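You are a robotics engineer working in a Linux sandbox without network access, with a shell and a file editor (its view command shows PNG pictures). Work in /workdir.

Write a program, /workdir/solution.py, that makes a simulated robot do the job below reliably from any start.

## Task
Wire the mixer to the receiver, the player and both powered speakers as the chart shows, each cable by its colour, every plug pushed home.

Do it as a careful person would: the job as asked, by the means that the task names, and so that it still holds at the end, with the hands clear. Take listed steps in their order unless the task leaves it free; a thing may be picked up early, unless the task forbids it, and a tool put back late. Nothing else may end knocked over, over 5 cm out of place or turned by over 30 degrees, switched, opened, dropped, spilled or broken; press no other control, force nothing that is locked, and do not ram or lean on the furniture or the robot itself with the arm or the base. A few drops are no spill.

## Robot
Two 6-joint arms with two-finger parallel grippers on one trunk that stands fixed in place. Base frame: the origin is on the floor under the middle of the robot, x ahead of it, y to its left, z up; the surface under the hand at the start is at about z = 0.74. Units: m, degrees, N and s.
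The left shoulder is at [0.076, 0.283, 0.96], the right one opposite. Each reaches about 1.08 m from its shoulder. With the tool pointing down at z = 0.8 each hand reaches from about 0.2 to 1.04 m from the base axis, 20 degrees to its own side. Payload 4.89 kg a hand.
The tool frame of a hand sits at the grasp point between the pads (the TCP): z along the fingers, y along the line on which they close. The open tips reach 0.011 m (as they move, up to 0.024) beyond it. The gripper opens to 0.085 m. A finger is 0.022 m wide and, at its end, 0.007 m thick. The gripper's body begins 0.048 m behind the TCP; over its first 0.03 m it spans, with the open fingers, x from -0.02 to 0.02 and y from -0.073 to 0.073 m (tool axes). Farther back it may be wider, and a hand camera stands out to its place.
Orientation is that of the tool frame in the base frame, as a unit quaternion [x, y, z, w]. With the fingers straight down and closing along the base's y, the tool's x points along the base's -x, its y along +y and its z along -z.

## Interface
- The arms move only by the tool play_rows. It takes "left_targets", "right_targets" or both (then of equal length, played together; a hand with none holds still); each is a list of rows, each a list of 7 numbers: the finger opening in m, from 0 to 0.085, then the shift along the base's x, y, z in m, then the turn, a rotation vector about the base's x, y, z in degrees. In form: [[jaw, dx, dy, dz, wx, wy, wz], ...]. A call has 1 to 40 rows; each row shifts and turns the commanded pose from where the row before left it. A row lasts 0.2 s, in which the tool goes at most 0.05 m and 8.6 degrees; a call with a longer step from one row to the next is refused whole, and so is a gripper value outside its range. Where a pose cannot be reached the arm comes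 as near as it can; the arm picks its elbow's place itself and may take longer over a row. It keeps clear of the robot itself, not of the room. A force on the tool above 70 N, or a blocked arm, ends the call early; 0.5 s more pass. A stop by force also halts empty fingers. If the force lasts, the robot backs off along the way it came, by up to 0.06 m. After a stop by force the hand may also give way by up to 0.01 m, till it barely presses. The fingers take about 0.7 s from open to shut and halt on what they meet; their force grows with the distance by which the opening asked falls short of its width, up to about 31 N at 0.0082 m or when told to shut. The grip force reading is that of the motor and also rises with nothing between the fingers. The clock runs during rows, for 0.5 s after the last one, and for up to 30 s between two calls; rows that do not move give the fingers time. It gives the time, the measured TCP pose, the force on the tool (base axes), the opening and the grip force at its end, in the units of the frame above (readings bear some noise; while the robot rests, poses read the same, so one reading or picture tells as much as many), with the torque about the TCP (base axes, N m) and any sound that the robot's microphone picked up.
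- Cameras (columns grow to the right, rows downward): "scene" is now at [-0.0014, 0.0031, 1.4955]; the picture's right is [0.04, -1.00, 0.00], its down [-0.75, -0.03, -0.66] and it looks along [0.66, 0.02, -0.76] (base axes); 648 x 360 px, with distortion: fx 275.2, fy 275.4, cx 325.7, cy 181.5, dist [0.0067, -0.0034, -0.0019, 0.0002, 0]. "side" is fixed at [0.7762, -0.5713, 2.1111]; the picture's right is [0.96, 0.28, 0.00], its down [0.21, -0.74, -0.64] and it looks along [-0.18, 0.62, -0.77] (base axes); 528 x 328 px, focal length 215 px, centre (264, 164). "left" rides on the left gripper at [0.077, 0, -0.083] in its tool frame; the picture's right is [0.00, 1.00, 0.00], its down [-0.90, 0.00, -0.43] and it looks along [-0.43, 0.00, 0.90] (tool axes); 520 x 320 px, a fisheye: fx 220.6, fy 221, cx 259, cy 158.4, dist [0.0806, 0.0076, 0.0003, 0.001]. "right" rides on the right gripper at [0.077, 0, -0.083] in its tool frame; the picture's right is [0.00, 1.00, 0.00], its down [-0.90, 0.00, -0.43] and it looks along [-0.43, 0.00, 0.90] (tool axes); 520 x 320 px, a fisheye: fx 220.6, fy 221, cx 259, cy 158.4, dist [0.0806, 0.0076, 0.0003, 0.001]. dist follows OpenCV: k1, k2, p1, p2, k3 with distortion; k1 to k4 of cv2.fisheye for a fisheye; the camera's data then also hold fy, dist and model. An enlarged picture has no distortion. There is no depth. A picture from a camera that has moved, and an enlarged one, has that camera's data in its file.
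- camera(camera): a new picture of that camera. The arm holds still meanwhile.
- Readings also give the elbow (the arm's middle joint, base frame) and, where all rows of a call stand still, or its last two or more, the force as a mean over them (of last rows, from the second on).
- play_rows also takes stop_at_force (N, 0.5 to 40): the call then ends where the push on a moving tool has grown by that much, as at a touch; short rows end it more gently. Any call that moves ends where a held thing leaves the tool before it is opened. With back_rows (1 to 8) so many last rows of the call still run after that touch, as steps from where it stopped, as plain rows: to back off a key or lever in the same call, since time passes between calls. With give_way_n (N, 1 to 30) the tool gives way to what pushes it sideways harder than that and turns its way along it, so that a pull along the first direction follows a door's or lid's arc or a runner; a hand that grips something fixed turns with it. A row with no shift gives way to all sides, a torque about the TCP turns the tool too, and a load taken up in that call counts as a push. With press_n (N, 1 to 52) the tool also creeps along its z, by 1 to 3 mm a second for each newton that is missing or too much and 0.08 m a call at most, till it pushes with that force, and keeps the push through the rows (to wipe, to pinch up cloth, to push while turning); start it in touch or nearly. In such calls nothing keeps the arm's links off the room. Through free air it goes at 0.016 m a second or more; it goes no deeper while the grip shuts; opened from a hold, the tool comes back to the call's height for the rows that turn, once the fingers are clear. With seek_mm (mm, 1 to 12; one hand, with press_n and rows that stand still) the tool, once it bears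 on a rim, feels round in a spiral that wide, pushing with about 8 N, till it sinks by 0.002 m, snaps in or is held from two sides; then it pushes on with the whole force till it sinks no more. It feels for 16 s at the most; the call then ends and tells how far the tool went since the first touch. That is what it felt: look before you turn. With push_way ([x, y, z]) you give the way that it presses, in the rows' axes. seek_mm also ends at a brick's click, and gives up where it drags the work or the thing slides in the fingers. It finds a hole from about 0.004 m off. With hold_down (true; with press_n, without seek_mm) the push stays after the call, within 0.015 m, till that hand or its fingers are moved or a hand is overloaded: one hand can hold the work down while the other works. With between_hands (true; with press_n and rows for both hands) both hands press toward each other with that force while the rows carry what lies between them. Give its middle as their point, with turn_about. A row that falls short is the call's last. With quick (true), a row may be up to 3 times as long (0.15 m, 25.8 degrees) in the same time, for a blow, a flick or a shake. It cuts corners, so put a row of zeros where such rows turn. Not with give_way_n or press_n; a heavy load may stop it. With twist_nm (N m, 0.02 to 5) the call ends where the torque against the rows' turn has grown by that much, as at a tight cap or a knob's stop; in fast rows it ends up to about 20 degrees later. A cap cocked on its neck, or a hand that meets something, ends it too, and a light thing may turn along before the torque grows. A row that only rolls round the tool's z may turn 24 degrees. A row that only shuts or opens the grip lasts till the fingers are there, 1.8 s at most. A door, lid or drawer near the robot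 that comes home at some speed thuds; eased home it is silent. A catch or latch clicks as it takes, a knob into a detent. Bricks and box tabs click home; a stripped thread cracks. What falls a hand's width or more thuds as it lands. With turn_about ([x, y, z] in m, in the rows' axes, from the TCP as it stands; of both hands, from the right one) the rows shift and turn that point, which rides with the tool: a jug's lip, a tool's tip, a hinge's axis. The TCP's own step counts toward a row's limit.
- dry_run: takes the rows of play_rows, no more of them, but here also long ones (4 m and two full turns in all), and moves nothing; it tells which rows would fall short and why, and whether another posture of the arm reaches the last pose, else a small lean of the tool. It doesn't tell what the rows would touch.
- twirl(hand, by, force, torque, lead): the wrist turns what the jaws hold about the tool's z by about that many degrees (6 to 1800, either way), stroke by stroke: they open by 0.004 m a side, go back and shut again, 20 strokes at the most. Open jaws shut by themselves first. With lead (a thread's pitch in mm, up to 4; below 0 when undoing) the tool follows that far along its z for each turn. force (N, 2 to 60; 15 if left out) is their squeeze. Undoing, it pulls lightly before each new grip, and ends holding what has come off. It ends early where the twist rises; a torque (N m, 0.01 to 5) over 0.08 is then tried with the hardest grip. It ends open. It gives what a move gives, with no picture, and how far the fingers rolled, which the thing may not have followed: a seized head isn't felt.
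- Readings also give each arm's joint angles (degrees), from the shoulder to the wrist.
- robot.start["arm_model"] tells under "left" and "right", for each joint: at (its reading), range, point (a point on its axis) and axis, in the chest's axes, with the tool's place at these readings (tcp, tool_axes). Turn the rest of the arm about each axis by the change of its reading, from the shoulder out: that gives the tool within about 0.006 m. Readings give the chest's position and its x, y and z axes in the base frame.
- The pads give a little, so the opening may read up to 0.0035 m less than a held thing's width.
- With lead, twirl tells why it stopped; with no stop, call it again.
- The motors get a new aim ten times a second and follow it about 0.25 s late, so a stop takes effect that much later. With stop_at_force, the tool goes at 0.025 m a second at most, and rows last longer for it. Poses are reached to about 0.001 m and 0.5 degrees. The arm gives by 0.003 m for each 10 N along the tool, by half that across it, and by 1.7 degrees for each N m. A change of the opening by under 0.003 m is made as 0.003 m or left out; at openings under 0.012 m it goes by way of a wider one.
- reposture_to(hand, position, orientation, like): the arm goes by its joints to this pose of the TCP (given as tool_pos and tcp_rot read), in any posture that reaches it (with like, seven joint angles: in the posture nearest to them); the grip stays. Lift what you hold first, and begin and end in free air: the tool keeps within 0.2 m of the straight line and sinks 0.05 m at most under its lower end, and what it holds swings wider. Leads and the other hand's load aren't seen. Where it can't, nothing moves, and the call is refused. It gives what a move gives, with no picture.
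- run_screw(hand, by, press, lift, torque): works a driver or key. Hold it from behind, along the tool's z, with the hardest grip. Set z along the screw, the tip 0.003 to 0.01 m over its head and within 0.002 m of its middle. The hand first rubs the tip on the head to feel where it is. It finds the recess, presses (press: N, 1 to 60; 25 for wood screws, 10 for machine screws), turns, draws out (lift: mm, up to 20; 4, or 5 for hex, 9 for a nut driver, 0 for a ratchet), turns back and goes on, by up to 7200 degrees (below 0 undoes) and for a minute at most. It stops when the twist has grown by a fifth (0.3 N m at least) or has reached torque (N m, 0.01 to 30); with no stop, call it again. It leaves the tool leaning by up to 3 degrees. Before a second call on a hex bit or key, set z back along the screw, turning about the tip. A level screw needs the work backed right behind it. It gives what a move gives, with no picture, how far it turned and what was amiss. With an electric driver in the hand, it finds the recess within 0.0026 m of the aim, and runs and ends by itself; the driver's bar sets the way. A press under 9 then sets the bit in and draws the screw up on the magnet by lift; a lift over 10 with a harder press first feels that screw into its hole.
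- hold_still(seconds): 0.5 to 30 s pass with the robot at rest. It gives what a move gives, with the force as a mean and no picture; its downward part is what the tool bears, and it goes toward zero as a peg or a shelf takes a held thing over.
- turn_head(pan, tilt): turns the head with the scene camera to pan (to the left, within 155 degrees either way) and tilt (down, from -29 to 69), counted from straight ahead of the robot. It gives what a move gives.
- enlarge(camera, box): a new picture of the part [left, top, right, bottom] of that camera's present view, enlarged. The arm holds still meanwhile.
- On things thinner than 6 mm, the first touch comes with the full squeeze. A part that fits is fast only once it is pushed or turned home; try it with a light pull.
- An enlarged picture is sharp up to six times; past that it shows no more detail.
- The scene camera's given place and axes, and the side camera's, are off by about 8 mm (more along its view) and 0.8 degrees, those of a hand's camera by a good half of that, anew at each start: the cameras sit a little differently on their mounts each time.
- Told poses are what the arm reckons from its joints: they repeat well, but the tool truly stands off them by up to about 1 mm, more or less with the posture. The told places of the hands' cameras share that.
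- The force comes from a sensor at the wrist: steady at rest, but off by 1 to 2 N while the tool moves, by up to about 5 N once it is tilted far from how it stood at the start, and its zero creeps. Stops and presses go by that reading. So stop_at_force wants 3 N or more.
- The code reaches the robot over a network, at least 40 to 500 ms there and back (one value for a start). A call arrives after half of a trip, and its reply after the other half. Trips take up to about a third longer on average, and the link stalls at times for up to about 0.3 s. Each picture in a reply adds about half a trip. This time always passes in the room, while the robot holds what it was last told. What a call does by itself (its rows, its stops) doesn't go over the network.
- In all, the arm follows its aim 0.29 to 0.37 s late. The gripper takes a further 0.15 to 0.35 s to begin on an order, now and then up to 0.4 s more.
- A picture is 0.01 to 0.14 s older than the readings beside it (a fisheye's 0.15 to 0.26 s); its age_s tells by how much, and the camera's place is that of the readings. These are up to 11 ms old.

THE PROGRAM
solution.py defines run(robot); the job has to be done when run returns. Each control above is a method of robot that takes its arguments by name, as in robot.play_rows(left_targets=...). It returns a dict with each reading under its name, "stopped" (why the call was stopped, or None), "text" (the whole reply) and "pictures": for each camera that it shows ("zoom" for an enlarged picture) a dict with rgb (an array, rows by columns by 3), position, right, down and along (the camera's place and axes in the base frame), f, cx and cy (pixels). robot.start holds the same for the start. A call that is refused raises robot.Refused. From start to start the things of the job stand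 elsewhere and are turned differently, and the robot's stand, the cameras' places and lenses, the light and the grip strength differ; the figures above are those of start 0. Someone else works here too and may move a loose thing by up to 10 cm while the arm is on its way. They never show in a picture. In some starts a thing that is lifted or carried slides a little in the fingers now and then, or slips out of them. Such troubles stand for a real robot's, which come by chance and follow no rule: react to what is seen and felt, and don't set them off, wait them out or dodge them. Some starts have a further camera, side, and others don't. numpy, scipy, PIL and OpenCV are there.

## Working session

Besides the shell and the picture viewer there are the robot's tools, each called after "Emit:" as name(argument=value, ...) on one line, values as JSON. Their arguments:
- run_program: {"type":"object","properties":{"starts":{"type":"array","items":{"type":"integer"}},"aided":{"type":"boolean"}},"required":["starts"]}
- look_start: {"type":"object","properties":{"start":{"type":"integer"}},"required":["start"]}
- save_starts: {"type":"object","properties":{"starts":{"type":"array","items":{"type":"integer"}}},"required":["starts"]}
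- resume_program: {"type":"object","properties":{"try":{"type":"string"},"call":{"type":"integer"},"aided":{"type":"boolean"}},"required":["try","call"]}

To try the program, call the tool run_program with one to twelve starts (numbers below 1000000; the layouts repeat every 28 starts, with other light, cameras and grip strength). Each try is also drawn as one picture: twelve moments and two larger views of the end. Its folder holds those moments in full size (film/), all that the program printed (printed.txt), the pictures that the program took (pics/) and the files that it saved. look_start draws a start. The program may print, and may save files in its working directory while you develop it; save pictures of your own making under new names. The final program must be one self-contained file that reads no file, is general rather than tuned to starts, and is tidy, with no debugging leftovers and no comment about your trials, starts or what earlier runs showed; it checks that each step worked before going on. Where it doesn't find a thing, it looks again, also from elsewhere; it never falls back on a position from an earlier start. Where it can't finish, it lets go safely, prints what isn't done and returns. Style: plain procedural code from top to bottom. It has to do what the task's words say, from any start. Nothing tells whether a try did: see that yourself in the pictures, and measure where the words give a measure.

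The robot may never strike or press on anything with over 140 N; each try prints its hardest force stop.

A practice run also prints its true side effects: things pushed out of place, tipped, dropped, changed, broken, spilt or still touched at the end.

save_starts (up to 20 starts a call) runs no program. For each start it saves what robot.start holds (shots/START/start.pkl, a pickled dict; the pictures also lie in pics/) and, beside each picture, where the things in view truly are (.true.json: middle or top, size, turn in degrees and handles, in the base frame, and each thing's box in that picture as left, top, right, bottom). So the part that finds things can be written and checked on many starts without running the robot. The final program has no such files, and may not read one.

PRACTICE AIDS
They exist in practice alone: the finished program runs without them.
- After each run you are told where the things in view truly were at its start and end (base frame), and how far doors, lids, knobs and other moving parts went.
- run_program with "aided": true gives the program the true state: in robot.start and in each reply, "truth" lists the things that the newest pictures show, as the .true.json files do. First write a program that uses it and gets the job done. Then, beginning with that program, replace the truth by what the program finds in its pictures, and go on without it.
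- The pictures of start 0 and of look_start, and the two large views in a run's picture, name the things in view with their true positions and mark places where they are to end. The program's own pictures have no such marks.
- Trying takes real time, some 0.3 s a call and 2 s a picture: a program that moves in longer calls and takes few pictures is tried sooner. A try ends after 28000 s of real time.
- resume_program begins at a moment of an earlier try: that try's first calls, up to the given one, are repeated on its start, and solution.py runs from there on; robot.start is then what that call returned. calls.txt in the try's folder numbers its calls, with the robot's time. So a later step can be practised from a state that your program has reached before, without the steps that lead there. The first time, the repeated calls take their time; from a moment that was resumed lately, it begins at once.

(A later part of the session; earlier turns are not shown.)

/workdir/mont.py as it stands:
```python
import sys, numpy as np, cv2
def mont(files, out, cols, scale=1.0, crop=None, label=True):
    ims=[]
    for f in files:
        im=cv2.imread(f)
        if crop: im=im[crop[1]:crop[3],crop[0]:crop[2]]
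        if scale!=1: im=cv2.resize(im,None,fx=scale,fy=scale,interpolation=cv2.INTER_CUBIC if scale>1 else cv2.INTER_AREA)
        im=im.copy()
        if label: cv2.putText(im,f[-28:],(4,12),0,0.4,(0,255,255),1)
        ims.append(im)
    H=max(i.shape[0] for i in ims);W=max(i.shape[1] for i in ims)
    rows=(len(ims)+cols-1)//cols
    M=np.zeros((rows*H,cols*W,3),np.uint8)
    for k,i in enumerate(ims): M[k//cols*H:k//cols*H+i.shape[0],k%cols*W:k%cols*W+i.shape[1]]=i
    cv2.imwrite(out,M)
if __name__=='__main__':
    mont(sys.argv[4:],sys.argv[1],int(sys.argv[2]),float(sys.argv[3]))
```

Emit:
run_program(starts=[0], aided=true)

```text
start 0: the program ran to its end; ended at 129 s after 63 calls; force stops 0; side effects: pa yellow b is still touched; picture: runs/007_start0/film.png
truly, at the start (base frame, m): white cable middle [0.714, -0.254, 0.743]; white female plug middle [0.66, -0.1, 0.749], turned -175.0 degrees; white male plug middle [0.701, -0.092, 0.749], turned 19.0 degrees; orange cable middle [0.743, -0.336, 0.744]; orange female plug middle [0.7, -0.208, 0.749], turned -169.0 degrees; orange male plug middle [0.737, -0.191, 0.749], turned 148.0 degrees; yellow cable middle [0.653, 0.36, 0.743]; yellow female plug middle [0.617, 0.237, 0.749], turned 25.0 degrees; yellow male plug middle [0.658, 0.231, 0.749], turned 137.0 degrees; green cable middle [0.76, 0.305, 0.743]; green female plug middle [0.74, 0.198, 0.749], turned -9.0 degrees; green male plug middle [0.777, 0.177, 0.749], turned 9.0 degrees; purple cable middle [0.559, 0.379, 0.743]; purple jack plug middle [0.518, 0.248, 0.747], turned 9.0 degrees; purple jack plug middle [0.559, 0.241, 0.747], turned 156.0 degrees; demo mixer right output middle [0.577, -0.07, 0.78], slid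 to -0.0 (shut 0.0, open 0.0)
truly, at the end (base frame, m): white cable middle [0.714, -0.254, 0.743]; white female plug middle [0.66, -0.1, 0.749], turned -175.0 degrees; white male plug middle [0.701, -0.092, 0.749], turned 19.0 degrees; orange cable middle [0.743, -0.336, 0.744]; orange female plug middle [0.7, -0.208, 0.749], turned -169.0 degrees; orange male plug middle [0.737, -0.191, 0.749], turned 148.0 degrees; yellow cable middle [0.653, 0.029, 0.847]; yellow female plug middle [0.609, 0.185, 0.75], turned 27.0 degrees; yellow male plug middle [0.577, -0.069, 0.899], turned -127.0 degrees; green cable middle [0.76, 0.305, 0.743]; green female plug middle [0.74, 0.198, 0.749], turned -9.0 degrees; green male plug middle [0.777, 0.177, 0.749], turned 9.0 degrees; purple cable middle [0.559, 0.379, 0.743]; purple jack plug middle [0.518, 0.248, 0.747], turned 9.0 degrees; purple jack plug middle [0.559, 0.241, 0.747], turned 156.0 degrees; demo mixer right output middle [0.577, -0.07, 0.78], slid to -0.0 (shut 0.0, open 0.0)
truly, parts that move: demo mixer right output slides from 0 (shut) to 0 (open) mm: -0 at the start, -0 to -0 on the way, -0 at the end; left demo speaker input slides from 0 (shut) to 0 (open) mm: 0 at the start, 0 to 0 on the way, 0 at the end; left demo speaker link output slides from 0 (shut) to 0 (open) mm: 0 at the start, 0 to 0 on the way, 0 at the end; demo mixer channel one socket slides from 0 (shut) to 0 (open) mm: -0 at the start, -0 to -0 on the way, 0 at the end
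.0] t 93.5
    None | [] [0.5649, -0.0819, 0.9159] F [0.9, 1.7, 0.1] T [-0.24, 0.09, -0.06] w 0.0173 30.7
move left [ 0.5657 -0.0813  0.8389] err [ 0.7186 -0.3814 -0.5848] [0.2873 0.0344 0.0642] F [-0.2, 1.4, 1.0] q [47.7, 46.5, 0.0, 81.0, 125.0, 134.7, 93.8] t 94.8
move left [ 0.5657 -0.0813  0.8379] err [-0.6814 -0.3814  0.1152] [-0.2018 -0.0061 -0.0237] F [0.5, 1.2, 0.8] q [47.8, 46.6, 0.0, 80.8, 124.3, 135.0, 94.0] t 95.9
    stopped in row 3 (left hand): it sank and bears again, or is held from two sides; the commanded pose is now the measured one | ['the left tool went since the first touch: [0.0035, 0.0019, -0.0098]', 'stopped in row 3 (left hand): it sank and bears again, or is held from two sides; the commanded pose is now the measured one'] [0.5687, -0.08, 0.822] F [0.2, 3.2, 3.0] T [-0.32, 0.08, -0.13] w 0.0177 30.7
108.0
{'name': 'yellow male plug', 'centre': [0.581, -0.067, 0.807], 'size': [0.019, 0.019, 0.052], 'yaw': -125.0, 'tilt': 13, 'foot_top_z': [0.779, 0.835]}
    None | [] [0.5689, -0.0799, 0.8243] F [0.3, 1.7, 0.7] T [-0.27, 0.07, -0.11] w 0.0177 30.9
    None | [] [0.5688, -0.0799, 0.8273] F [1.3, 1.2, 0.9] T [-0.25, 0.17, 0.01] w 0.0177 30.2
    None | [] [0.5688, -0.0797, 0.83] F [0.3, 1.5, 0.7] T [-0.26, 0.07, -0.08] w 0.0177 31.1
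    None | [] [0.5689, -0.0798, 0.8337] F [-0.1, 2.3, 1.1] T [-0.37, 0.06, -0.18] w 0.0177 31.4
    None | [] [0.5689, -0.0797, 0.8367] F [0.1, 2.2, 0.4] T [-0.3, 0.03, -0.15] w 0.0177 31.0
    None | [] [0.5689, -0.0799, 0.8398] F [0.5, 2.7, 0.7] T [-0.37, 0.08, -0.16] w 0.0177 31.0
    None | [] [0.5689, -0.0797, 0.8424] F [0.3, 2.2, 1.3] T [-0.37, 0.12, -0.14] w 0.0177 30.7
    None | [] [0.5691, -0.0795, 0.8454] F [0.9, 1.7, 0.4] T [-0.25, 0.1, -0.05] w 0.0177 30.8
    None | [] [0.5692, -0.0797, 0.8481] F [0.1, 1.3, -0.2] T [-0.17, -0.01, -0.08] w 0.0177 30.6
    None | [] [0.5691, -0.0796, 0.8512] F [0.4, 2.0, 0.2] T [-0.27, 0.05, -0.11] w 0.0177 30.9
    None | [] [0.569, -0.0796, 0.8551] F [0.2, 0.9, 0.6] T [-0.19, 0.06, -0.05] w 0.0177 30.5
    None | [] [0.5691, -0.0795, 0.8578] F [0.2, 1.1, 0.9] T [-0.21, 0.07, -0.06] w 0.0177 30.3
move left [ 0.5657 -0.0813  0.9149] err [-0.1814 -0.0814  0.1152] [-0.0466 -0.1039  0.0405] F [0.1, 1.7, 0.0] q [47.7, 40.7, 0.0, 78.5, 116.5, 135.0, 93.8] t 128.0
{'name': 'yellow male plug', 'centre': [0.577, -0.069, 0.899], 'size': [0.019, 0.019, 0.052], 'yaw': -127.0, 'tilt': 16, 'foot_top_z': [0.871, 0.927]}
[-0.0007  0.0006  0.0233] [ 0.0035 -0.0001  0.0261]
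```

```bash
cd /workdir; tail -n +9 runs/007_start0/printed.txt | grep -v ^move | cut -c1-420
```

```text
    None | [] [0.6605, 0.252, 0.8652] F [-1.0, -1.1, -2.4] T [-0.07, -0.07, 0.09] w 0.0173 30.9
===== 90 [0.577 0.13  0.788]
    None | [] [0.5612, 0.1337, 0.9152] F [-0.7, 1.6, -1.7] T [-0.21, -0.26, -0.11] w 0.0173 30.2
    stopped in row 3 (left hand): it sank and bears again, or is held from two sides; the commanded pose is now the measured one | ['the left tool went since the first touch: [-0.001, 0.0, -0.0175]', 'heard: snap', 'stopped in row 3 (left hand): it sank and bears again, or is held from two sides; the commanded pose is now the measured one'] [0.5603, 0.1343, 0.8179] F [-1.1, 1.3, 0.2] T [-0.23, -0.34, -0.12] w 0.0173 
35.2
{'name': 'yellow male plug', 'centre': [0.577, 0.13, 0.8], 'size': [0.019, 0.019, 0.052], 'yaw': 170.0, 'tilt': 0, 'foot_top_z': [0.774, 0.826]}
    None | [] [0.5606, 0.1342, 0.8182] F [-1.8, 2.2, -11.7] T [-0.22, -0.06, -0.19] w 0.0173 30.5
    None | [] [0.5609, 0.1339, 0.8211] F [-3.0, 2.1, -13.5] T [-0.18, 0.02, -0.16] w 0.0173 30.4
    None | ['heard: pop'] [0.5613, 0.134, 0.8282] F [0.5, 1.3, 1.1] T [-0.26, -0.34, -0.16] w 0.0173 30.9
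    None | [] [0.561, 0.1338, 0.8297] F [-1.1, 1.4, -2.0] T [-0.2, -0.35, -0.11] w 0.0173 30.8
    None | [] [0.561, 0.1339, 0.8325] F [-0.6, 2.0, -1.6] T [-0.25, -0.27, -0.18] w 0.0173 31.2
    None | [] [0.5611, 0.1339, 0.8354] F [-0.9, 1.7, -1.4] T [-0.21, -0.27, -0.13] w 0.0173 31.0
    None | [] [0.5612, 0.134, 0.8384] F [-0.3, 1.5, -1.3] T [-0.19, -0.21, -0.13] w 0.0173 30.8
    None | [] [0.5612, 0.1341, 0.8413] F [-0.9, 1.7, -1.2] T [-0.23, -0.24, -0.13] w 0.0173 31.0
    None | [] [0.5605, 0.134, 0.8449] F [-0.3, 1.7, -2.5] T [-0.25, -0.32, -0.14] w 0.0173 31.2
    None | [] [0.5603, 0.134, 0.8479] F [-0.7, 1.4, -2.3] T [-0.2, -0.35, -0.12] w 0.0173 30.7
    None | [] [0.5603, 0.1341, 0.8506] F [-0.9, 1.6, -1.8] T [-0.21, -0.32, -0.12] w 0.0173 30.3
    None | [] [0.5603, 0.1339, 0.8538] F [-0.6, 2.1, -1.8] T [-0.27, -0.29, -0.18] w 0.0173 30.6
{'name': 'yellow male plug', 'centre': [0.577, 0.13, 0.896], 'size': [0.019, 0.019, 0.052], 'yaw': 169.0, 'tilt': 4, 'foot_top_z': [0.869, 0.922]}
[ 0.0022 -0.0005  0.0248] [ 0.0035 -0.0001  0.0261]
===== 45 [0.577 0.13  0.788]
    None | [] [0.5657, 0.1415, 0.9138] F [-1.5, 0.4, -2.4] T [-0.18, -0.32, 0.1] w 0.0173 31.2
    stopped in row 3 (left hand): it sank and bears again, or is held from two sides; the commanded pose is now the measured one | ['the left tool went since the first touch: [-0.0006, 0.0027, -0.0198]', 'heard: snap', 'stopped in row 3 (left hand): it sank and bears again, or is held from two sides; the commanded pose is now the measured one'] [0.5646, 0.1437, 0.8142] F [-1.6, 1.1, -0.1] T [-0.17, -0.37, 0.13] w 0.0
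69.7
{'name': 'yellow male plug', 'centre': [0.577, 0.13, 0.8], 'size': [0.019, 0.019, 0.052], 'yaw': 141.0, 'tilt': 1, 'foot_top_z': [0.774, 0.826]}
    None | [] [0.5649, 0.1435, 0.8145] F [-2.2, 1.3, -13.4] T [-0.03, -0.18, 0.1] w 0.0177 30.6
    None | [] [0.5651, 0.1435, 0.8176] F [-2.9, 2.0, -13.9] T [0.06, -0.08, 0.07] w 0.0177 30.8
    None | [] [0.5651, 0.1435, 0.8225] F [-1.8, 0.3, -3.2] T [-0.13, -0.33, 0.12] w 0.0173 30.9
    None | ['heard: pop'] [0.5652, 0.1437, 0.8255] F [-1.4, 0.9, -3.0] T [-0.29, -0.37, 0.06] w 0.0173 30.7
    None | [] [0.5652, 0.1433, 0.8285] F [-1.5, 0.7, -2.7] T [-0.26, -0.36, 0.11] w 0.0173 30.6
    None | [] [0.5651, 0.1435, 0.832] F [-1.5, 0.7, -2.6] T [-0.25, -0.34, 0.1] w 0.0173 31.3
    None | [] [0.5651, 0.1437, 0.8349] F [-1.4, 0.5, -2.2] T [-0.2, -0.32, 0.09] w 0.0173 30.5
    None | [] [0.5652, 0.1434, 0.838] F [-1.5, 0.8, -2.9] T [-0.29, -0.38, 0.08] w 0.0173 30.5
    None | [] [0.5651, 0.1435, 0.8408] F [-1.2, 1.3, -2.8] T [-0.32, -0.34, 0.02] w 0.0173 31.1
    None | [] [0.5651, 0.1433, 0.844] F [-1.5, 0.5, -2.5] T [-0.23, -0.35, 0.12] w 0.0173 31.1
    None | [] [0.565, 0.1433, 0.8466] F [-1.5, 1.1, -3.8] T [-0.38, -0.44, 0.07] w 0.0173 30.4
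    None | [] [0.5654, 0.1443, 0.8494] F [-1.5, 0.2, -3.0] T [-0.24, -0.38, 0.12] w 0.0173 30.4
{'name': 'yellow male plug', 'centre': [0.576, 0.13, 0.898], 'size': [0.019, 0.019, 0.052], 'yaw': 141.0, 'tilt': 10, 'foot_top_z': [0.871, 0.926]}
[ 0.0011 -0.0007  0.0233] [ 0.0035 -0.0001  0.0261]
===== 90 [ 0.577 -0.07   0.788]
    None | [] [0.5649, -0.0819, 0.9159] F [0.9, 1.7, 0.1] T [-0.24, 0.09, -0.06] w 0.0173 30.7
    stopped in row 3 (left hand): it sank and bears again, or is held from two sides; the commanded pose is now the measured one | ['the left tool went since the first touch: [0.0035, 0.0019, -0.0098]', 'stopped in row 3 (left hand): it sank and bears again, or is held from two sides; the commanded pose is now the measured one'] [0.5687, -0.08, 0.822] F [0.2, 3.2, 3.0] T [-0.32, 0.08, -0.13] w 0.0177 30.7
108.0
{'name': 'yellow male plug', 'centre': [0.581, -0.067, 0.807], 'size': [0.019, 0.019, 0.052], 'yaw': -125.0, 'tilt': 13, 'foot_top_z': [0.779, 0.835]}
    None | [] [0.5689, -0.0799, 0.8243] F [0.3, 1.7, 0.7] T [-0.27, 0.07, -0.11] w 0.0177 30.9
    None | [] [0.5688, -0.0799, 0.8273] F [1.3, 1.2, 0.9] T [-0.25, 0.17, 0.01] w 0.0177 30.2
    None | [] [0.5688, -0.0797, 0.83] F [0.3, 1.5, 0.7] T [-0.26, 0.07, -0.08] w 0.0177 31.1
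    None | [] [0.5689, -0.0798, 0.8337] F [-0.1, 2.3, 1.1] T [-0.37, 0.06, -0.18] w 0.0177 31.4
    None | [] [0.5689, -0.0797, 0.8367] F [0.1, 2.2, 0.4] T [-0.3, 0.03, -0.15] w 0.0177 31.0
    None | [] [0.5689, -0.0799, 0.8398] F [0.5, 2.7, 0.7] T [-0.37, 0.08, -0.16] w 0.0177 31.0
    None | [] [0.5689, -0.0797, 0.8424] F [0.3, 2.2, 1.3] T [-0.37, 0.12, -0.14] w 0.0177 30.7
    None | [] [0.5691, -0.0795, 0.8454] F [0.9, 1.7, 0.4] T [-0.25, 0.1, -0.05] w 0.0177 30.8
    None | [] [0.5692, -0.0797, 0.8481] F [0.1, 1.3, -0.2] T [-0.17, -0.01, -0.08] w 0.0177 30.6
    None | [] [0.5691, -0.0796, 0.8512] F [0.4, 2.0, 0.2] T [-0.27, 0.05, -0.11] w 0.0177 30.9
    None | [] [0.569, -0.0796, 0.8551] F [0.2, 0.9, 0.6] T [-0.19, 0.06, -0.05] w 0.0177 30.5
    None | [] [0.5691, -0.0795, 0.8578] F [0.2, 1.1, 0.9] T [-0.21, 0.07, -0.06] w 0.0177 30.3
{'name': 'yellow male plug', 'centre': [0.577, -0.069, 0.899], 'size': [0.019, 0.019, 0.052], 'yaw': -127.0, 'tilt': 16, 'foot_top_z': [0.871, 0.927]}
[-0.0007  0.0006  0.0233] [ 0.0035 -0.0001  0.0261]
```

```bash
cd /workdir; python3 -c "import torch" 2>&1; python3 -c "import sklearn" 2>&1; python3 -c "import matplotlib" 2>&1; python3 -c "import mujoco" 2>&1; which gcc g++; cat > dev.py <<'E'
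import numpy as np, cv2, json, pickle, glob
np.set_printoptions(precision=4, suppress=True, linewidth=200)
def loadpic(f):
    d=json.load(open(f.replace('.png','.json')))
    d={k:(np.array(v) if isinstance(v,list) else v) for k,v in d.items()}
    d['rgb']=cv2.imread(f)[:,:,::-1].copy(); return d
def proj(p,X):
    C=np.stack([p['right'],p['down'],p['along']],1)
    x=(X-p['position'])@C
    if p.get('model')=='fisheye':
        r=np.hypot(x[...,0],x[...,1])+1e-9; t=np.arctan2(r,x[...,2]);k=p['dist']
        s=t*(1+k[0]*t**2+k[1]*t**4+k[2]*t**6+k[3]*t**8)/r
    else: s=1/x[...,2]
    return np.stack([p['cx']+p['f']*x[...,0]*s,p['cy']+p.get('fy',p['f'])*x[...,1]*s],-1)
def rect(p,o,a,b,ra,rb,res,grid=0.01):
    A,B=np.meshgrid(np.arange(ra[0],ra[1],res),np.arange(rb[0],rb[1],res))
    X=np.array(o)+A[...,None]*np.array(a)+B[...,None]*np.array(b)
    uv=proj(p,X).astype(np.float32)
    im=cv2.remap(p['rgb'][:,:,::-1].copy(),uv[...,0],uv[...,1],cv2.INTER_LINEAR)
    im=(255*(im/255.)**0.7).astype(np.uint8)
    if grid:
        for v in np.arange(np.ceil(ra[0]/grid),ra[1]/grid):
            for w in np.arange(np.ceil(rb[0]/grid),rb[1]/grid):
                x=int(round((v*grid-ra[0])/res));y=int(round((w*grid-rb[0])/res))
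                cv2.circle(im,(x,y),2 if v%5==0 and w%5==0 else 1,(0,255,0) if v%5==0 and w%5==0 else (0,0,255),-1)
                if v%5==0 and w%5==0: cv2.putText(im,'%d,%d'%(round(v*grid*1000),round(w*grid*1000)),(x+3,y-3),0,0.4,(0,255,255),1)
    return im
E
python3 - <<'E'
from dev import *
from mont import mont
p=loadpic('runs/003_start0/pics/008_left.png')
cv2.imwrite('v/1.png',rect(p,[0.577,0.03,0.786],[0,1,0],[1,0,0],(-.15,.15),(-.15,.06),1/3000))
p=loadpic('runs/004_start0/pics/027_left.png')
cv2.imwrite('v/2.png',rect(p,[0.725,0.03,0.74],[0,1,0],[0,0,1],(-.17,.13),(-.01,.2),1/3000))
p=loadpic('runs/004_start0/pics/022_left.png')
cv2.imwrite('v/3.png',rect(p,[0.78,0.355,0.74],[0,1,0],[0,0,1],(-.2,.2),(-.01,.32),1/2200))
p=loadpic('runs/004_start0/pics/039_right.png')
cv2.imwrite('v/4.png',rect(p,[0.577,0.03,1.03],[0,1,0],[1,0,0],(-.45,.45),(-.1,.6),1/1000,0.02))
mont([f'v/{i}.png' for i in (1,2,3,4)],'v/a.png',2)
E
```

```text
Traceback (most recent call last):
  File "<string>", line 1, in <module>
    import torch
ModuleNotFoundError: No module named 'torch'
Traceback (most recent call last):
  File "<string>", line 1, in <module>
    import sklearn
ModuleNotFoundError: No module named 'sklearn'
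Traceback (most recent call last):
  File "<string>", line 1, in <module>
    import matplotlib
ModuleNotFoundError: No module named 'matplotlib'which: no gcc in (/usr/local/sbin:/usr/local/bin:/usr/sbin:/usr/bin:/sbin:/bin)
which: no g++ in (/usr/local/sbin:/usr/local/bin:/usr/sbin:/usr/bin:/sbin:/bin)
```

View /workdir/v/a.png

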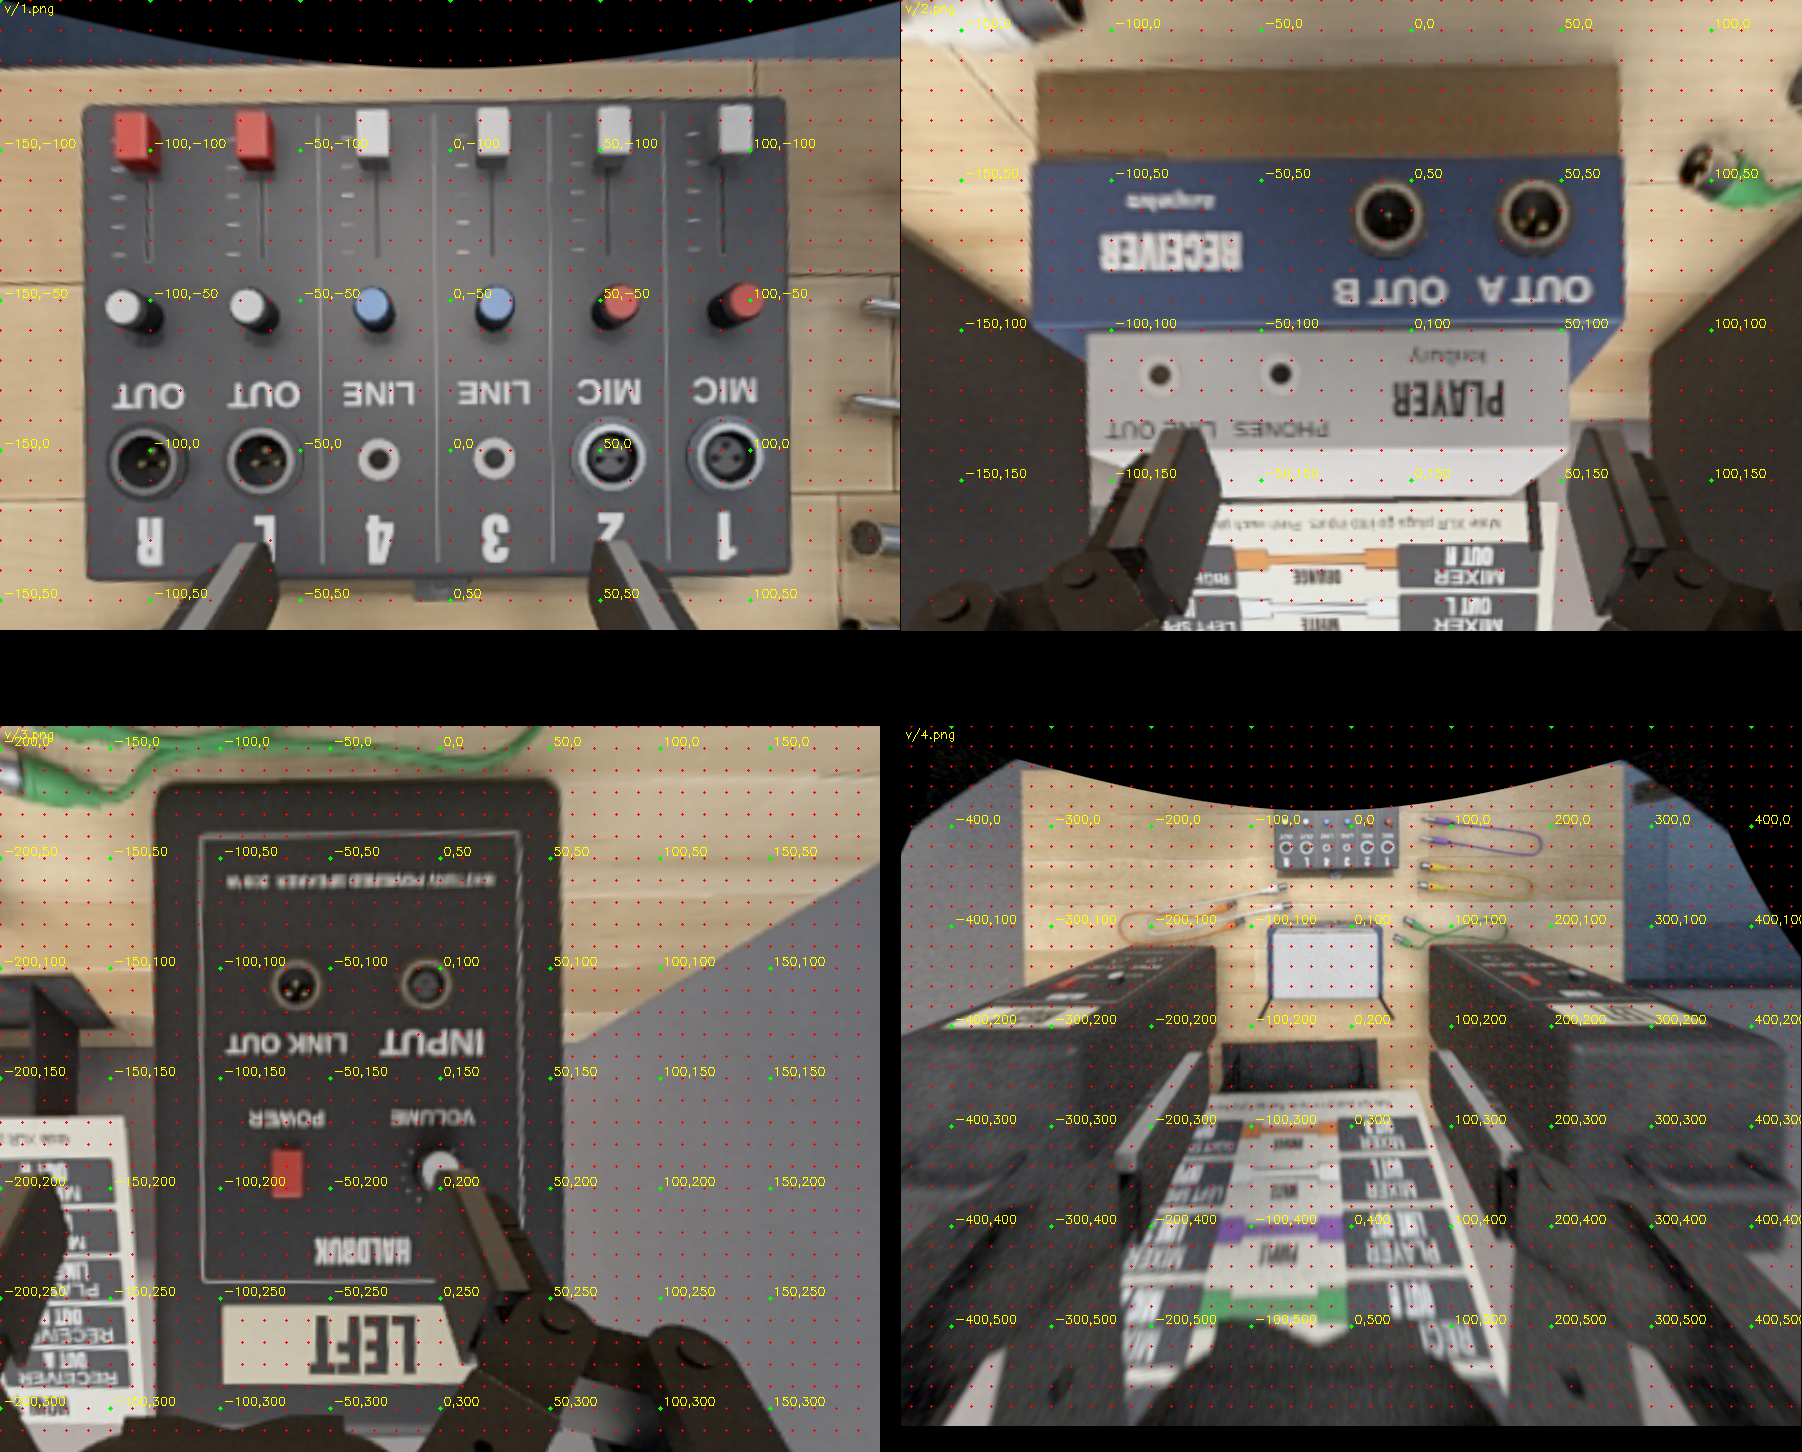

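```bash
mkdir -p /workdir/src; cd /workdir; cat > src/a_base.py <<'E'
"""Wires the mixer to the receiver, the player and both speakers."""
import itertools

import cv2
import numpy as np
from scipy import ndimage
from scipy.optimize import least_squares
from scipy.spatial import cKDTree
from scipy.spatial.transform import Rotation

HANDS = ("left", "right")
SIDE = {"left": 1.0, "right": -1.0}
OTHER = {"left": "right", "right": "left"}
AHEAD, LEFT, UP = np.eye(3)
TABLE_Z = 0.74


# ---------------------------------------------------------------- geometry

def unit(v):
    v = np.asarray(v, float)
    return v / np.maximum(np.linalg.norm(v, axis=-1, keepdims=True), 1e-12)


def across(v, axis):
    """The direction of what is left of v at right angles to axis."""
    v = np.asarray(v, float)
    return unit(v - np.sum(v * axis, -1, keepdims=True) * axis)


def turn(axis, degrees):
    return Rotation.from_rotvec(unit(axis) * np.radians(degrees)).as_matrix()


def angle_between(a, b):
    return np.degrees(np.arccos(np.clip(np.sum(unit(a) * unit(b), -1), -1, 1)))


def make_pose(place, axes=np.eye(3)):
    pose = np.eye(4)
    pose[:3, :3] = axes
    pose[:3, 3] = place
    return pose


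def shifted(pose, by):
    pose = np.array(pose)
    pose[..., :3, 3] += by
    return pose


def carry(pose, points):
    """Points of a pose's own frame in the outer frame; takes a stack of poses too."""
    points = np.asarray(points, float)
    if pose.ndim == 2 or points.ndim == 1:
        return points @ np.swapaxes(pose[..., :3, :3], -1, -2) + pose[..., :3, 3]
    return points @ np.swapaxes(pose[:, :3, :3], 1, 2) + pose[:, None, :3, 3]


def step_between(a, b):
    """Shift (m) and rotation vector (degrees) that lead from pose a to pose b."""
    rotation = Rotation.from_matrix(b[:3, :3] @ a[:3, :3].T)
    return b[:3, 3] - a[:3, 3], np.degrees(rotation.as_rotvec())


def nudged(pose, change):
    """The pose shifted by change[:3] and turned about its origin by change[3:] (radians)."""
    return make_pose(pose[:3, 3] + change[:3], Rotation.from_rotvec(change[3:]).as_matrix() @ pose[:3, :3])


def side_axes(axis):
    """Two directions at right angles to axis, the first as near to up as can be."""
    first = across(np.where(np.abs(axis[..., 2:]) > 0.98, -AHEAD, UP), axis)
    return first, np.cross(axis, first)


# ---------------------------------------------------------------- the arms

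JOINTS = [0, 1, 3, 4, 5, 6]
CAMERA_MOUNT = make_pose([0.077, 0, -0.083], turn(LEFT, -25.4) @ turn(UP, 90))


def read_arm(start, hand):
    """Link lengths and joint ranges from the arm model."""
    model = start["arm_model"][hand]
    point, axis = np.array(model["point"]), np.array(model["axis"])
    tool_z = np.array(model["tool_axes"])[2]
    return {"base": point[0] + start["chest position"],
            "upper": np.linalg.norm(point[3] - point[0]),
            "fore": np.linalg.norm(point[4] - point[3]),
            "shoulder_offset": (point[1] - point[0]) @ axis[1],
            "offset": (point[5] - point[4]) @ axis[1],
            "wrist": abs((point[6] - point[5]) @ axis[5]),
            "tool": (model["tcp"] - point[5]) @ tool_z,
            "sense": -SIDE[hand],
            "range": np.array(model["range"])[JOINTS]}


def solve_arm(arm, poses):
    """Joint angles, degrees left to the nearest joint limit and link balls for a stack of tool poses."""
    x, z = poses[:, :3, 0], poses[:, :3, 2]
    head = poses[:, :3, 3] - arm["tool"] * z
    out = head - arm["base"]
    radius = np.maximum(np.hypot(out[:, 0], out[:, 1]), 0.15)
    heading = np.arctan2(out[:, 1], out[:, 0]) - np.arcsin(arm["offset"] / radius)
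    u = np.stack([np.cos(heading), np.sin(heading), 0 * heading], 1)
    n = np.cross(UP, u)
    swing = np.arcsin(np.clip(-arm["sense"] * np.sum(z * n, 1), -1, 1))
    pitch = np.arctan2(-np.sum(z * u, 1), -z[:, 2])
    link = np.cos(pitch)[:, None] * u - np.sin(pitch)[:, None] * UP
    middle = head - arm["wrist"] * link
    wrist = middle - arm["offset"] * n
    far, high = np.sum((wrist - arm["base"]) * u, 1), wrist[:, 2] - arm["base"][2]
    a, b = arm["upper"], arm["fore"]
    bend = np.arccos(np.clip((far ** 2 + high ** 2 - a * a - b * b) / (2 * a * b), -1, 1))
    lift = np.arctan2(far, high) - np.arctan2(b * np.sin(bend), a + b * np.cos(bend))
    roll = np.arctan2(arm["sense"] * np.sum(np.cross(-link, x) * z, 1), np.sum(-link * x, 1))
    angles = np.degrees(np.stack([arm["sense"] * heading, lift, bend, lift + bend - pitch,
                                  swing + np.pi / 2, roll], 1))
    low = np.maximum(arm["range"][:, 0], [-180, -180, 16, -180, 14, -180])
    spare = np.minimum(angles - low, arm["range"][:, 1] - angles).min(1)
    elbow = arm["base"] + a * (np.sin(lift)[:, None] * u + np.cos(lift)[:, None] * UP)
    beside = arm["shoulder_offset"] * n
    balls = []
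    for start, end, count, size in ((head, middle - 0.02 * link, 4, 0.044),
                                    (middle, wrist - 0.2 * arm["offset"] * n, 5, 0.044),
                                    (wrist, elbow, 8, 0.05),
                                    (elbow, elbow + 1.1 * beside, 3, 0.07),
                                    (elbow + beside, arm["base"] + beside, 6, 0.065)):
        for share in np.linspace(0, 1, count)[1:]:
            balls.append(np.c_[start + share * (end - start), np.full(len(poses), size)])
    return angles, spare, np.stack(balls, 1)


def tool_axes(arm, angles):
    """The tool's orientation at these joint angles."""
    heading, lift, bend, wrist, swing, roll = angles
    return (turn(UP, arm["sense"] * heading) @ turn(LEFT, lift + bend - wrist)
            @ turn(AHEAD, arm["sense"] * (90 - swing)) @ turn(LEFT, 180) @ turn(UP, arm["sense"] * roll))


def tip_reach(jaw):
    """How far the finger tips stand beyond the TCP at this opening."""
    return np.sqrt(0.057 ** 2 - (jaw / 2 - 0.00625) ** 2) - 0.033


def finger_balls(jaw):
    """Balls (x, y, z, radius) of the tool frame that fill the two fingers."""
    tip, half = tip_reach(jaw), jaw / 2
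    quarter = [(0.0105, half + 0.0005, tip - 0.0005, 0.0005), (0.0105, half + 0.0065, tip - 0.0005, 0.0005),
               (0.004, half + 0.0035, tip - 0.0035, 0.0035)]
    quarter += [(0.0045, half + 0.0068, tip - back, 0.0068) for back in (0.012, 0.022, 0.032)]
    return np.concatenate([np.array(quarter) * [sx, sy, 1, 1] for sx in (1, -1) for sy in (1, -1)])


def hand_balls(jaw):
    """Balls of the tool frame that fill the finger links, the gripper's body and its camera."""
    tip, half = tip_reach(jaw), jaw / 2
    quarter = [(0.007, half + 0.008, tip - 0.045, 0.01), (0.006, half + 0.024, tip - 0.049, 0.009),
               (0.007, half / 2 + 0.04, tip - 0.07, 0.01), (0.007, 0.058, tip - 0.091, 0.01),
               (0.009, half / 2 + 0.011, tip - 0.067, 0.012), (0.0, 0.024, -0.08, 0.022)]
    halves = [(0.08, 0.006, -0.093, 0.01), (0.088, 0.006, -0.103, 0.01), (0.078, 0.004, -0.107, 0.014),
              (0.054, 0.0, -0.115, 0.01), (-0.045, 0.01, -0.094, 0.012), (-0.043, 0.008, -0.112, 0.015)]
    balls = [np.array(quarter) * [sx, sy, 1, 1] for sx in (1, -1) for sy in (1, -1)]
    balls += [np.array(halves) * [1, sy, 1, 1] for sy in (1, -1)]
    balls.append([(0, 0, z, 0.042) for z in (-0.125, -0.16, -0.195, -0.23, -0.26)])
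    return np.unique(np.concatenate(balls), axis=0)


def place_balls(poses, balls):
    sizes = np.broadcast_to(balls[:, 3:], (len(poses), len(balls), 1))
    return np.concatenate([carry(poses, balls[:, :3]), sizes], -1)
E
cat > t_ik.py <<'E'
exec(open('src/a_base.py').read())
import pickle
np.set_printoptions(precision=4,suppress=True)
s=pickle.load(open('shots/0/start.pkl','rb'))
arms={h:read_arm(s,h) for h in HANDS}; print(arms)
for cam,box,p,r,t in pickle.load(open('runs/004_start0/log.pkl','rb'))[::3]:
    for h in HANDS:
        T=make_pose(r[h+'_tool_pos'],Rotation.from_quat(r[h+'_tcp_rot']).as_matrix())
        q,sp,b=solve_arm(arms[h],T[None])
        print(h,q[0]-np.array(r[h+'_joint angles'])[JOINTS],sp,np.abs(tool_axes(arms[h],q[0])-T[:3,:3]).max().round(5))
        if h==cam:
            C=make_pose(p['position'],np.stack([p['right'],p['down'],p['along']],1))
            print('   mount',step_between(CAMERA_MOUNT,np.linalg.inv(T)@C))
for i in range(0,28,4):
    s=pickle.load(open(f'shots/{i}/start.pkl','rb'))
    for h in HANDS:
        p=s['pictures'][h];T=make_pose(s[h+'_tool_pos'],Rotation.from_quat(s[h+'_tcp_rot']).as_matrix());C=make_pose(p['position'],np.stack([p['right'],p['down'],p['along']],1))
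        print(i,h,step_between(CAMERA_MOUNT,np.linalg.inv(T)@C),p['cx'],p['cy'],p['dist'])
E
python3 t_ik.py
```

```text
{'left': {'base': array([0.06  , 0.4201, 0.9599]), 'upper': np.float64(0.42511270270364776), 'fore': np.float64(0.3919892983233088), 'shoulder_offset': np.float64(-0.13795496000000002), 'offset': np.float64(-0.12697767999999998), 'wrist': np.float64(0.09993729000000005), 'tool': np.float64(0.24204736), 'sense': -1.0, 'range': array([[-170.,  170.],
       [ -95.,  112.],
       [   2.,  164.],
       [ -66.,  273.],
       [-170.,  170.],
       [-175.,  175.]])}, 'right': {'base': array([ 0.06  , -0.4199,  0.9599]), 'upper': np.float64(0.425061783744434), 'fore': np.float64(0.3919951657865183), 'shoulder_offset': np.float64(0.1379774), 'offset': np.float64(0.12693363000000005), 'wrist': np.float64(0.09997414999999997), 'tool': np.float64(0.24211316), 'sense': 1.0, 'range': array([[-170.,  170.],
       [ -95.,  112.],
       [   2.,  164.],
       [ -66.,  273.],
       [-170.,  170.],
       [-175.,  175.]])}}
left [ 1.098   0.4097  0.1077  2.2462 -0.3477  1.9178] [13.0523] 0.0
   mount (array([0.0001, 0.0001, 0.0004]), array([-0.0075, -0.0222, -0.257 ]))
right [ 0.8295  0.1845 -0.2513 -0.0668  0.1     0.8295] [57.5513] 0.0
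left [ 1.0841  0.4128  0.1375  2.35   -0.3248  2.1202] [13.0752] 0.0
   mount (array([-0.0001, -0.    ,  0.0004]), array([-0.0361, -0.0052, -0.0929]))
right [ 0.7566  0.216  -0.2907 -0.1501 -0.0434  0.7566] [57.5907] 0.0
left [ 1.0841  0.4128  0.1375  2.35   -0.3248  2.1202] [13.0752] 0.0
   mount (array([-0.0001, -0.    ,  0.0004]), array([-0.0361, -0.0052, -0.0929]))
right [ 0.7621  0.259  -0.3102 -0.0033 -0.0548  0.7   ] [57.5102] 0.0
left [ 0.9964  0.2288 -0.2793 -0.0284  0.7581  0.7105] [34.7793] 0.0
   mount (array([ 0.    , -0.0011,  0.0015]), array([-0.1929, -0.0757,  0.0204]))
right [ 0.8745  0.3304 -0.314  -0.0421 -0.0211  0.8602] [54.514] 0.0
left [ 0.7524  0.0889 -0.3151 -0.4548  0.45    0.6227] [60.3151] 0.0
   mount (array([-0.0001,  0.0001,  0.0001]), array([ 0.2054, -0.0914,  0.0024]))
right [ 0.9782  0.3089 -0.2526 -0.      0.0941  0.8636] [54.5526] 0.0
left [ 0.8727  0.2453 -0.2586 -0.0399  0.0451  0.9167] [59.9586] 0.0
right [ 0.9772  0.2407 -0.2447  0.0107  0.6148  0.6288] [34.8447] 0.0
   mount (array([-0.0006,  0.0003,  0.0007]), array([-0.0509,  0.0025, -0.0579]))
left [ 0.9008  0.2939 -0.1918  0.0757  0.0452  0.9448] [59.9918] 0.0
right [ 0.475   0.5845 -1.0444 -0.5328 -0.0055  0.4739] [-2.7444] 0.0
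   mount (array([-0.0003,  0.0003, -0.0003]), array([-0.027 ,  0.0235, -0.0441]))
0 left (array([-0.    , -0.0008,  0.    ]), array([-0.0403,  0.0086, -0.1024])) 259.0 158.4 [0.0806 0.0076 0.0003 0.001 ]
0 right (array([-0.0003,  0.0002, -0.0006]), array([-0.0996,  0.0951, -0.08  ])) 259.0 158.4 [0.0806 0.0076 0.0003 0.001 ]
4 left (array([-0.0002,  0.0002,  0.0003]), array([ 0.0289, -0.1195, -0.0747])) 259.0 158.4 [0.0806 0.0076 0.0003 0.001 ]
4 right (array([ 0.0005, -0.0002, -0.0002]), array([ 0.0331, -0.0856, -0.0801])) 259.0 158.4 [0.0806 0.0076 0.0003 0.001 ]
8 left (array([-0.0003, -0.0005,  0.    ]), array([ 0.033 , -0.1528, -0.0802])) 259.0 158.4 [0.0806 0.0076 0.0003 0.001 ]
8 right (array([-0.0006,  0.0002, -0.0003]), array([-0.0523, -0.0921, -0.0572])) 259.0 158.4 [0.0806 0.0076 0.0003 0.001 ]
12 left (array([-0.0004,  0.0002,  0.0001]), array([ 0.1314, -0.2067,  0.0175])) 259.0 158.4 [0.0806 0.0076 0.0003 0.001 ]
12 right (array([ 0.    ,  0.0004, -0.0003]), array([ 0.0801, -0.1863,  0.0302])) 259.0 158.4 [0.0806 0.0076 0.0003 0.001 ]
16 left (array([-0.0001,  0.0004,  0.0002]), array([-0.0537, -0.0863,  0.0236])) 259.0 158.4 [0.0806 0.0076 0.0003 0.001 ]
16 right (array([ 0.0001,  0.    , -0.0003]), array([-0.0639, -0.1323, -0.0074])) 259.0 158.4 [0.0806 0.0076 0.0003 0.001 ]
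20 left (array([-0.0006, -0.0004,  0.    ]), array([ 0.0109, -0.1375,  0.0025])) 259.0 158.4 [0.0806 0.0076 0.0003 0.001 ]
20 right (array([-0.0003,  0.0006, -0.0003]), array([-0.0044, -0.1119, -0.0188])) 259.0 158.4 [0.0806 0.0076 0.0003 0.001 ]
24 left (array([ 0.0002,  0.0002, -0.0001]), array([ 0.0167, -0.0177, -0.0463])) 259.0 158.4 [0.0806 0.0076 0.0003 0.001 ]
24 right (array([ 0.0001, -0.0002, -0.0003]), array([-0.0092, -0.0478,  0.0256])) 259.0 158.4 [0.0806 0.0076 0.0003 0.001 ]
```

```bash
cd /workdir; sed -i 's/"offset": (point\[5\] - point\[4\]) @ axis\[1\]/"offset": (point[5] - point[0]) @ axis[1]/' src/a_base.py; python3 t_ik.py | sed -n 12,24p
cat > rec.py <<'E'

# ---- development harness
import pickle, time, traceback
np.set_printoptions(precision=4, suppress=True, linewidth=200)
class Rec:
    def __init__(s, robot):
        s.robot=robot; s.start=robot.start; s.Refused=robot.Refused; s.log=[('start',{},s.pack(robot.start))]; s.real={}; s.t0=time.time()
    def pack(s,r):
        q={k:v for k,v in r.items() if k!='pictures'}
        q['pictures']={c:{k:(cv2.imencode('.png',v)[1] if k=='rgb' else v) for k,v in p.items()} for c,p in r.get('pictures',{}).items()}
        return q
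    def note(s,*a): s.log.append(('note',a,None))
    def __getattr__(s,name):
        f=getattr(s.robot,name)
        def g(**kw):
            t=time.time(); r=f(**kw); e=s.real.setdefault(name,[0,0.]); e[0]+=1; e[1]+=time.time()-t
            s.log.append((name,kw,s.pack(r))); return r
        return g
    def save(s):
        pickle.dump(s.log,open('log.pkl','wb')); print('REAL',{k:(n,round(t)) for k,(n,t) in s.real.items()},round(time.time()-s.t0),'cpu',round(time.process_time()))
_run=run
def run(robot):
    R=Rec(robot)
    try: _run(R)
    except Exception: traceback.print_exc(); print(traceback.format_exc())
    finally: R.save()
E
cat > x_collect.py <<'E'
def go(w,goals,rest=1):
    rows={}
    n=1
    for h,T in goals.items():
        d,r=step_between(w['aim'][h],T); n=max(n,int(np.ceil(max(np.linalg.norm(d)/0.045,np.linalg.norm(r)/8.3))))
    for h,T in goals.items():
        d,r=step_between(w['aim'][h],T)
        rows[h+'_targets']=[[w['jaw'],*map(float,d/n),*map(float,r/n)]]*n+[[w['jaw'],0,0,0,0,0,0]]*rest
        w['aim'][h]=T
    r=w['robot'].play_rows(**rows); w['r']=r
    for h,T in goals.items():
        M=make_pose(r[h+'_tool_pos'],Rotation.from_quat(r[h+'_tcp_rot']).as_matrix())
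        print('go',h,r['stopped'],step_between(T,M),r['time_s'])
        if r['stopped'] or np.linalg.norm(step_between(T,M)[0])>0.004: w['aim'][h]=M
def viewpose(target,dist,yaw,pitch,lean=0):
    R=turn(UP,yaw)@turn(AHEAD,lean)@turn(LEFT,180-pitch)
    C=make_pose([0,0,0],R)@CAMERA_MOUNT
    return make_pose(target-dist*C[:3,2]-C[:3,3],R)
def zoom(w,h,X,rad,tag):
    C=w['aim'][h]@CAMERA_MOUNT; x=carry(np.linalg.inv(C),X)
    r=np.hypot(x[0],x[1])+1e-9;t=np.arctan2(r,x[2]);s=t*(1+0.0806*t*t+0.0076*t**4)/r
    u,v=259+220.6*x[0]*s,158.4+221*x[1]*s
    a=np.maximum(220.6*np.arctan(np.array(rad)/np.linalg.norm(x))*np.ones(2),20)
    box=[int(max(0,u-a[0])),int(max(0,v-a[1])),int(min(520,u+a[0])),int(min(320,v+a[1]))]
    if box[2]-box[0]<20 or box[3]-box[1]<20: return
    w['robot'].note(tag,h)
    r=w['robot'].enlarge(camera=h,box=box); p=r['pictures']['zoom']
    M=make_pose(w['r'][h+'_tool_pos'],Rotation.from_quat(w['r'][h+'_tcp_rot']).as_matrix())
    print('  zoom',tag,box,p['rgb'].shape,p['f'],step_between(CAMERA_MOUNT,np.linalg.inv(M)@make_pose(p['position'],np.stack([p['right'],p['down'],p['along']],1))))
def run(robot):
    s=robot.start
    w={'robot':robot,'jaw':0.085,'aim':{h:make_pose(s[h+'_tool_pos'],Rotation.from_quat(s[h+'_tcp_rot']).as_matrix()) for h in HANDS}}
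    ref={'demo mixer right output':(0,-.1),'demo mixer left output':(0,-.06),'demo mixer channel one socket':(0,.1),'left demo speaker input':(.209,.325),'left demo speaker link output':(.209,.265),'right demo speaker input':(.209,-.325)}
    O=[np.array([*(np.array(t['centre'][:2])-ref[t['name']]),0.74]) for t in s['truth'] if t['name'] in ref][0]
    robot.note('origin',O)
    plugs={}
    def full(h,tag):
        robot.note(tag,h); r=robot.camera(camera=h)
        for t in r['truth']:
            if 'plug' in t['name']: plugs[(t['name'],tuple(t['centre']))]=np.array(t['centre'])
    def pairs(h):
        for col in (('yellow','green','purple') if h=='left' else ('white','orange')):
            P=[c for (n,_),c in plugs.items() if n.startswith(col)]
            if P: zoom(w,h,np.mean(P,0),0.065,'pair '+col)
    M=O+[-0.035,0,0.046]
    for h in HANDS:
        o=OTHER[h]; sg=SIDE[h]; so=SIDE[o]
        cal=[viewpose(M,0.26,-60*sg,-10),viewpose(M,0.22,0,15),viewpose(M,0.24,60*sg,-15)]
        sur=[viewpose(O+[0.06,0.28*so,0],0.36,-30*so,-5),viewpose(O+[0.06,0.2*so,0],0.36,-75*so,10),viewpose(O+[0.12,0.36*so,0.03],0.36,0,25)]
        for k in range(3):
            if k==0: go(w,{o:sur[k]},0)
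            go(w,{h:cal[k],o:sur[k]})
            if k==0: w['r']=robot.hold_still(seconds=0.5)
            zoom(w,h,M,(0.135,0.09) if k==1 else (0.13,0.12),'cal')
            full(o,'survey'); pairs(o)
            if k==0: zoom(w,o,O+[0.05,0.25*so,0],(0.22,0.2),'wide')
            if k==1: full(h,'survey'); zoom(w,h,O+[0.148,-0.025,0.085],(0.11,0.06),'rack')
            if k==2: zoom(w,o,O+[0.2,0.325*so-0.03,0.14],0.1,'speaker'); full(h,'survey'); pairs(h)
        go(w,{h:viewpose(O+[0.148,-0.025,0.085],0.24,-10*sg,35)})
        zoom(w,h,O+[0.148,-0.025,0.085],(0.11,0.06),'rack'); zoom(w,h,O+[0.2,0.325*sg-0.03,0.14],0.1,'speaker'); full(h,'front')
        if h=='right':
            go(w,{h:viewpose(O+[0.4,-0.025,0.25],0.45,10,50)}); zoom(w,h,O+[0.4,-0.025,0.25],(0.35,0.25),'chart')
E
cat src/a_base.py x_collect.py rec.py > solution.py
```

```text
left [ 0.0735  0.08   -0.1009 -0.1645  0.0012 -0.1879] [13.4012] 0.0
   mount (array([0.0001, 0.0001, 0.0004]), array([-0.0075, -0.0222, -0.257 ]))
right [ 0.021  -0.057   0.0125 -0.0445  0.1     0.021 ] [57.2875] 0.0
left [ 0.0611  0.0847 -0.0698 -0.0516  0.0257  0.0211] [13.4257] 0.0
   mount (array([-0.0001, -0.    ,  0.0004]), array([-0.0361, -0.0052, -0.0929]))
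right [-0.0514 -0.0255 -0.0272 -0.1302 -0.0423 -0.0515] [57.3272] 0.0
left [ 0.0611  0.0847 -0.0698 -0.0516  0.0257  0.0211] [13.4257] 0.0
   mount (array([-0.0001, -0.    ,  0.0004]), array([-0.0361, -0.0052, -0.0929]))
right [-0.0468  0.0172 -0.0467  0.0162 -0.0555 -0.1088] [57.2467] 0.0
left [0.0064 0.0068 0.0588 0.1017 0.0278 0.0418] [34.4412] 0.0
   mount (array([ 0.    , -0.0011,  0.0015]), array([-0.1929, -0.0757,  0.0204]))
right [-0.0544  0.0357 -0.056  -0.0807 -0.0266 -0.0686] [54.256] 0.0
left [ 0.06   -0.0196 -0.0609 -0.1285  0.0582  0.0239] [60.0609] 0.0
```

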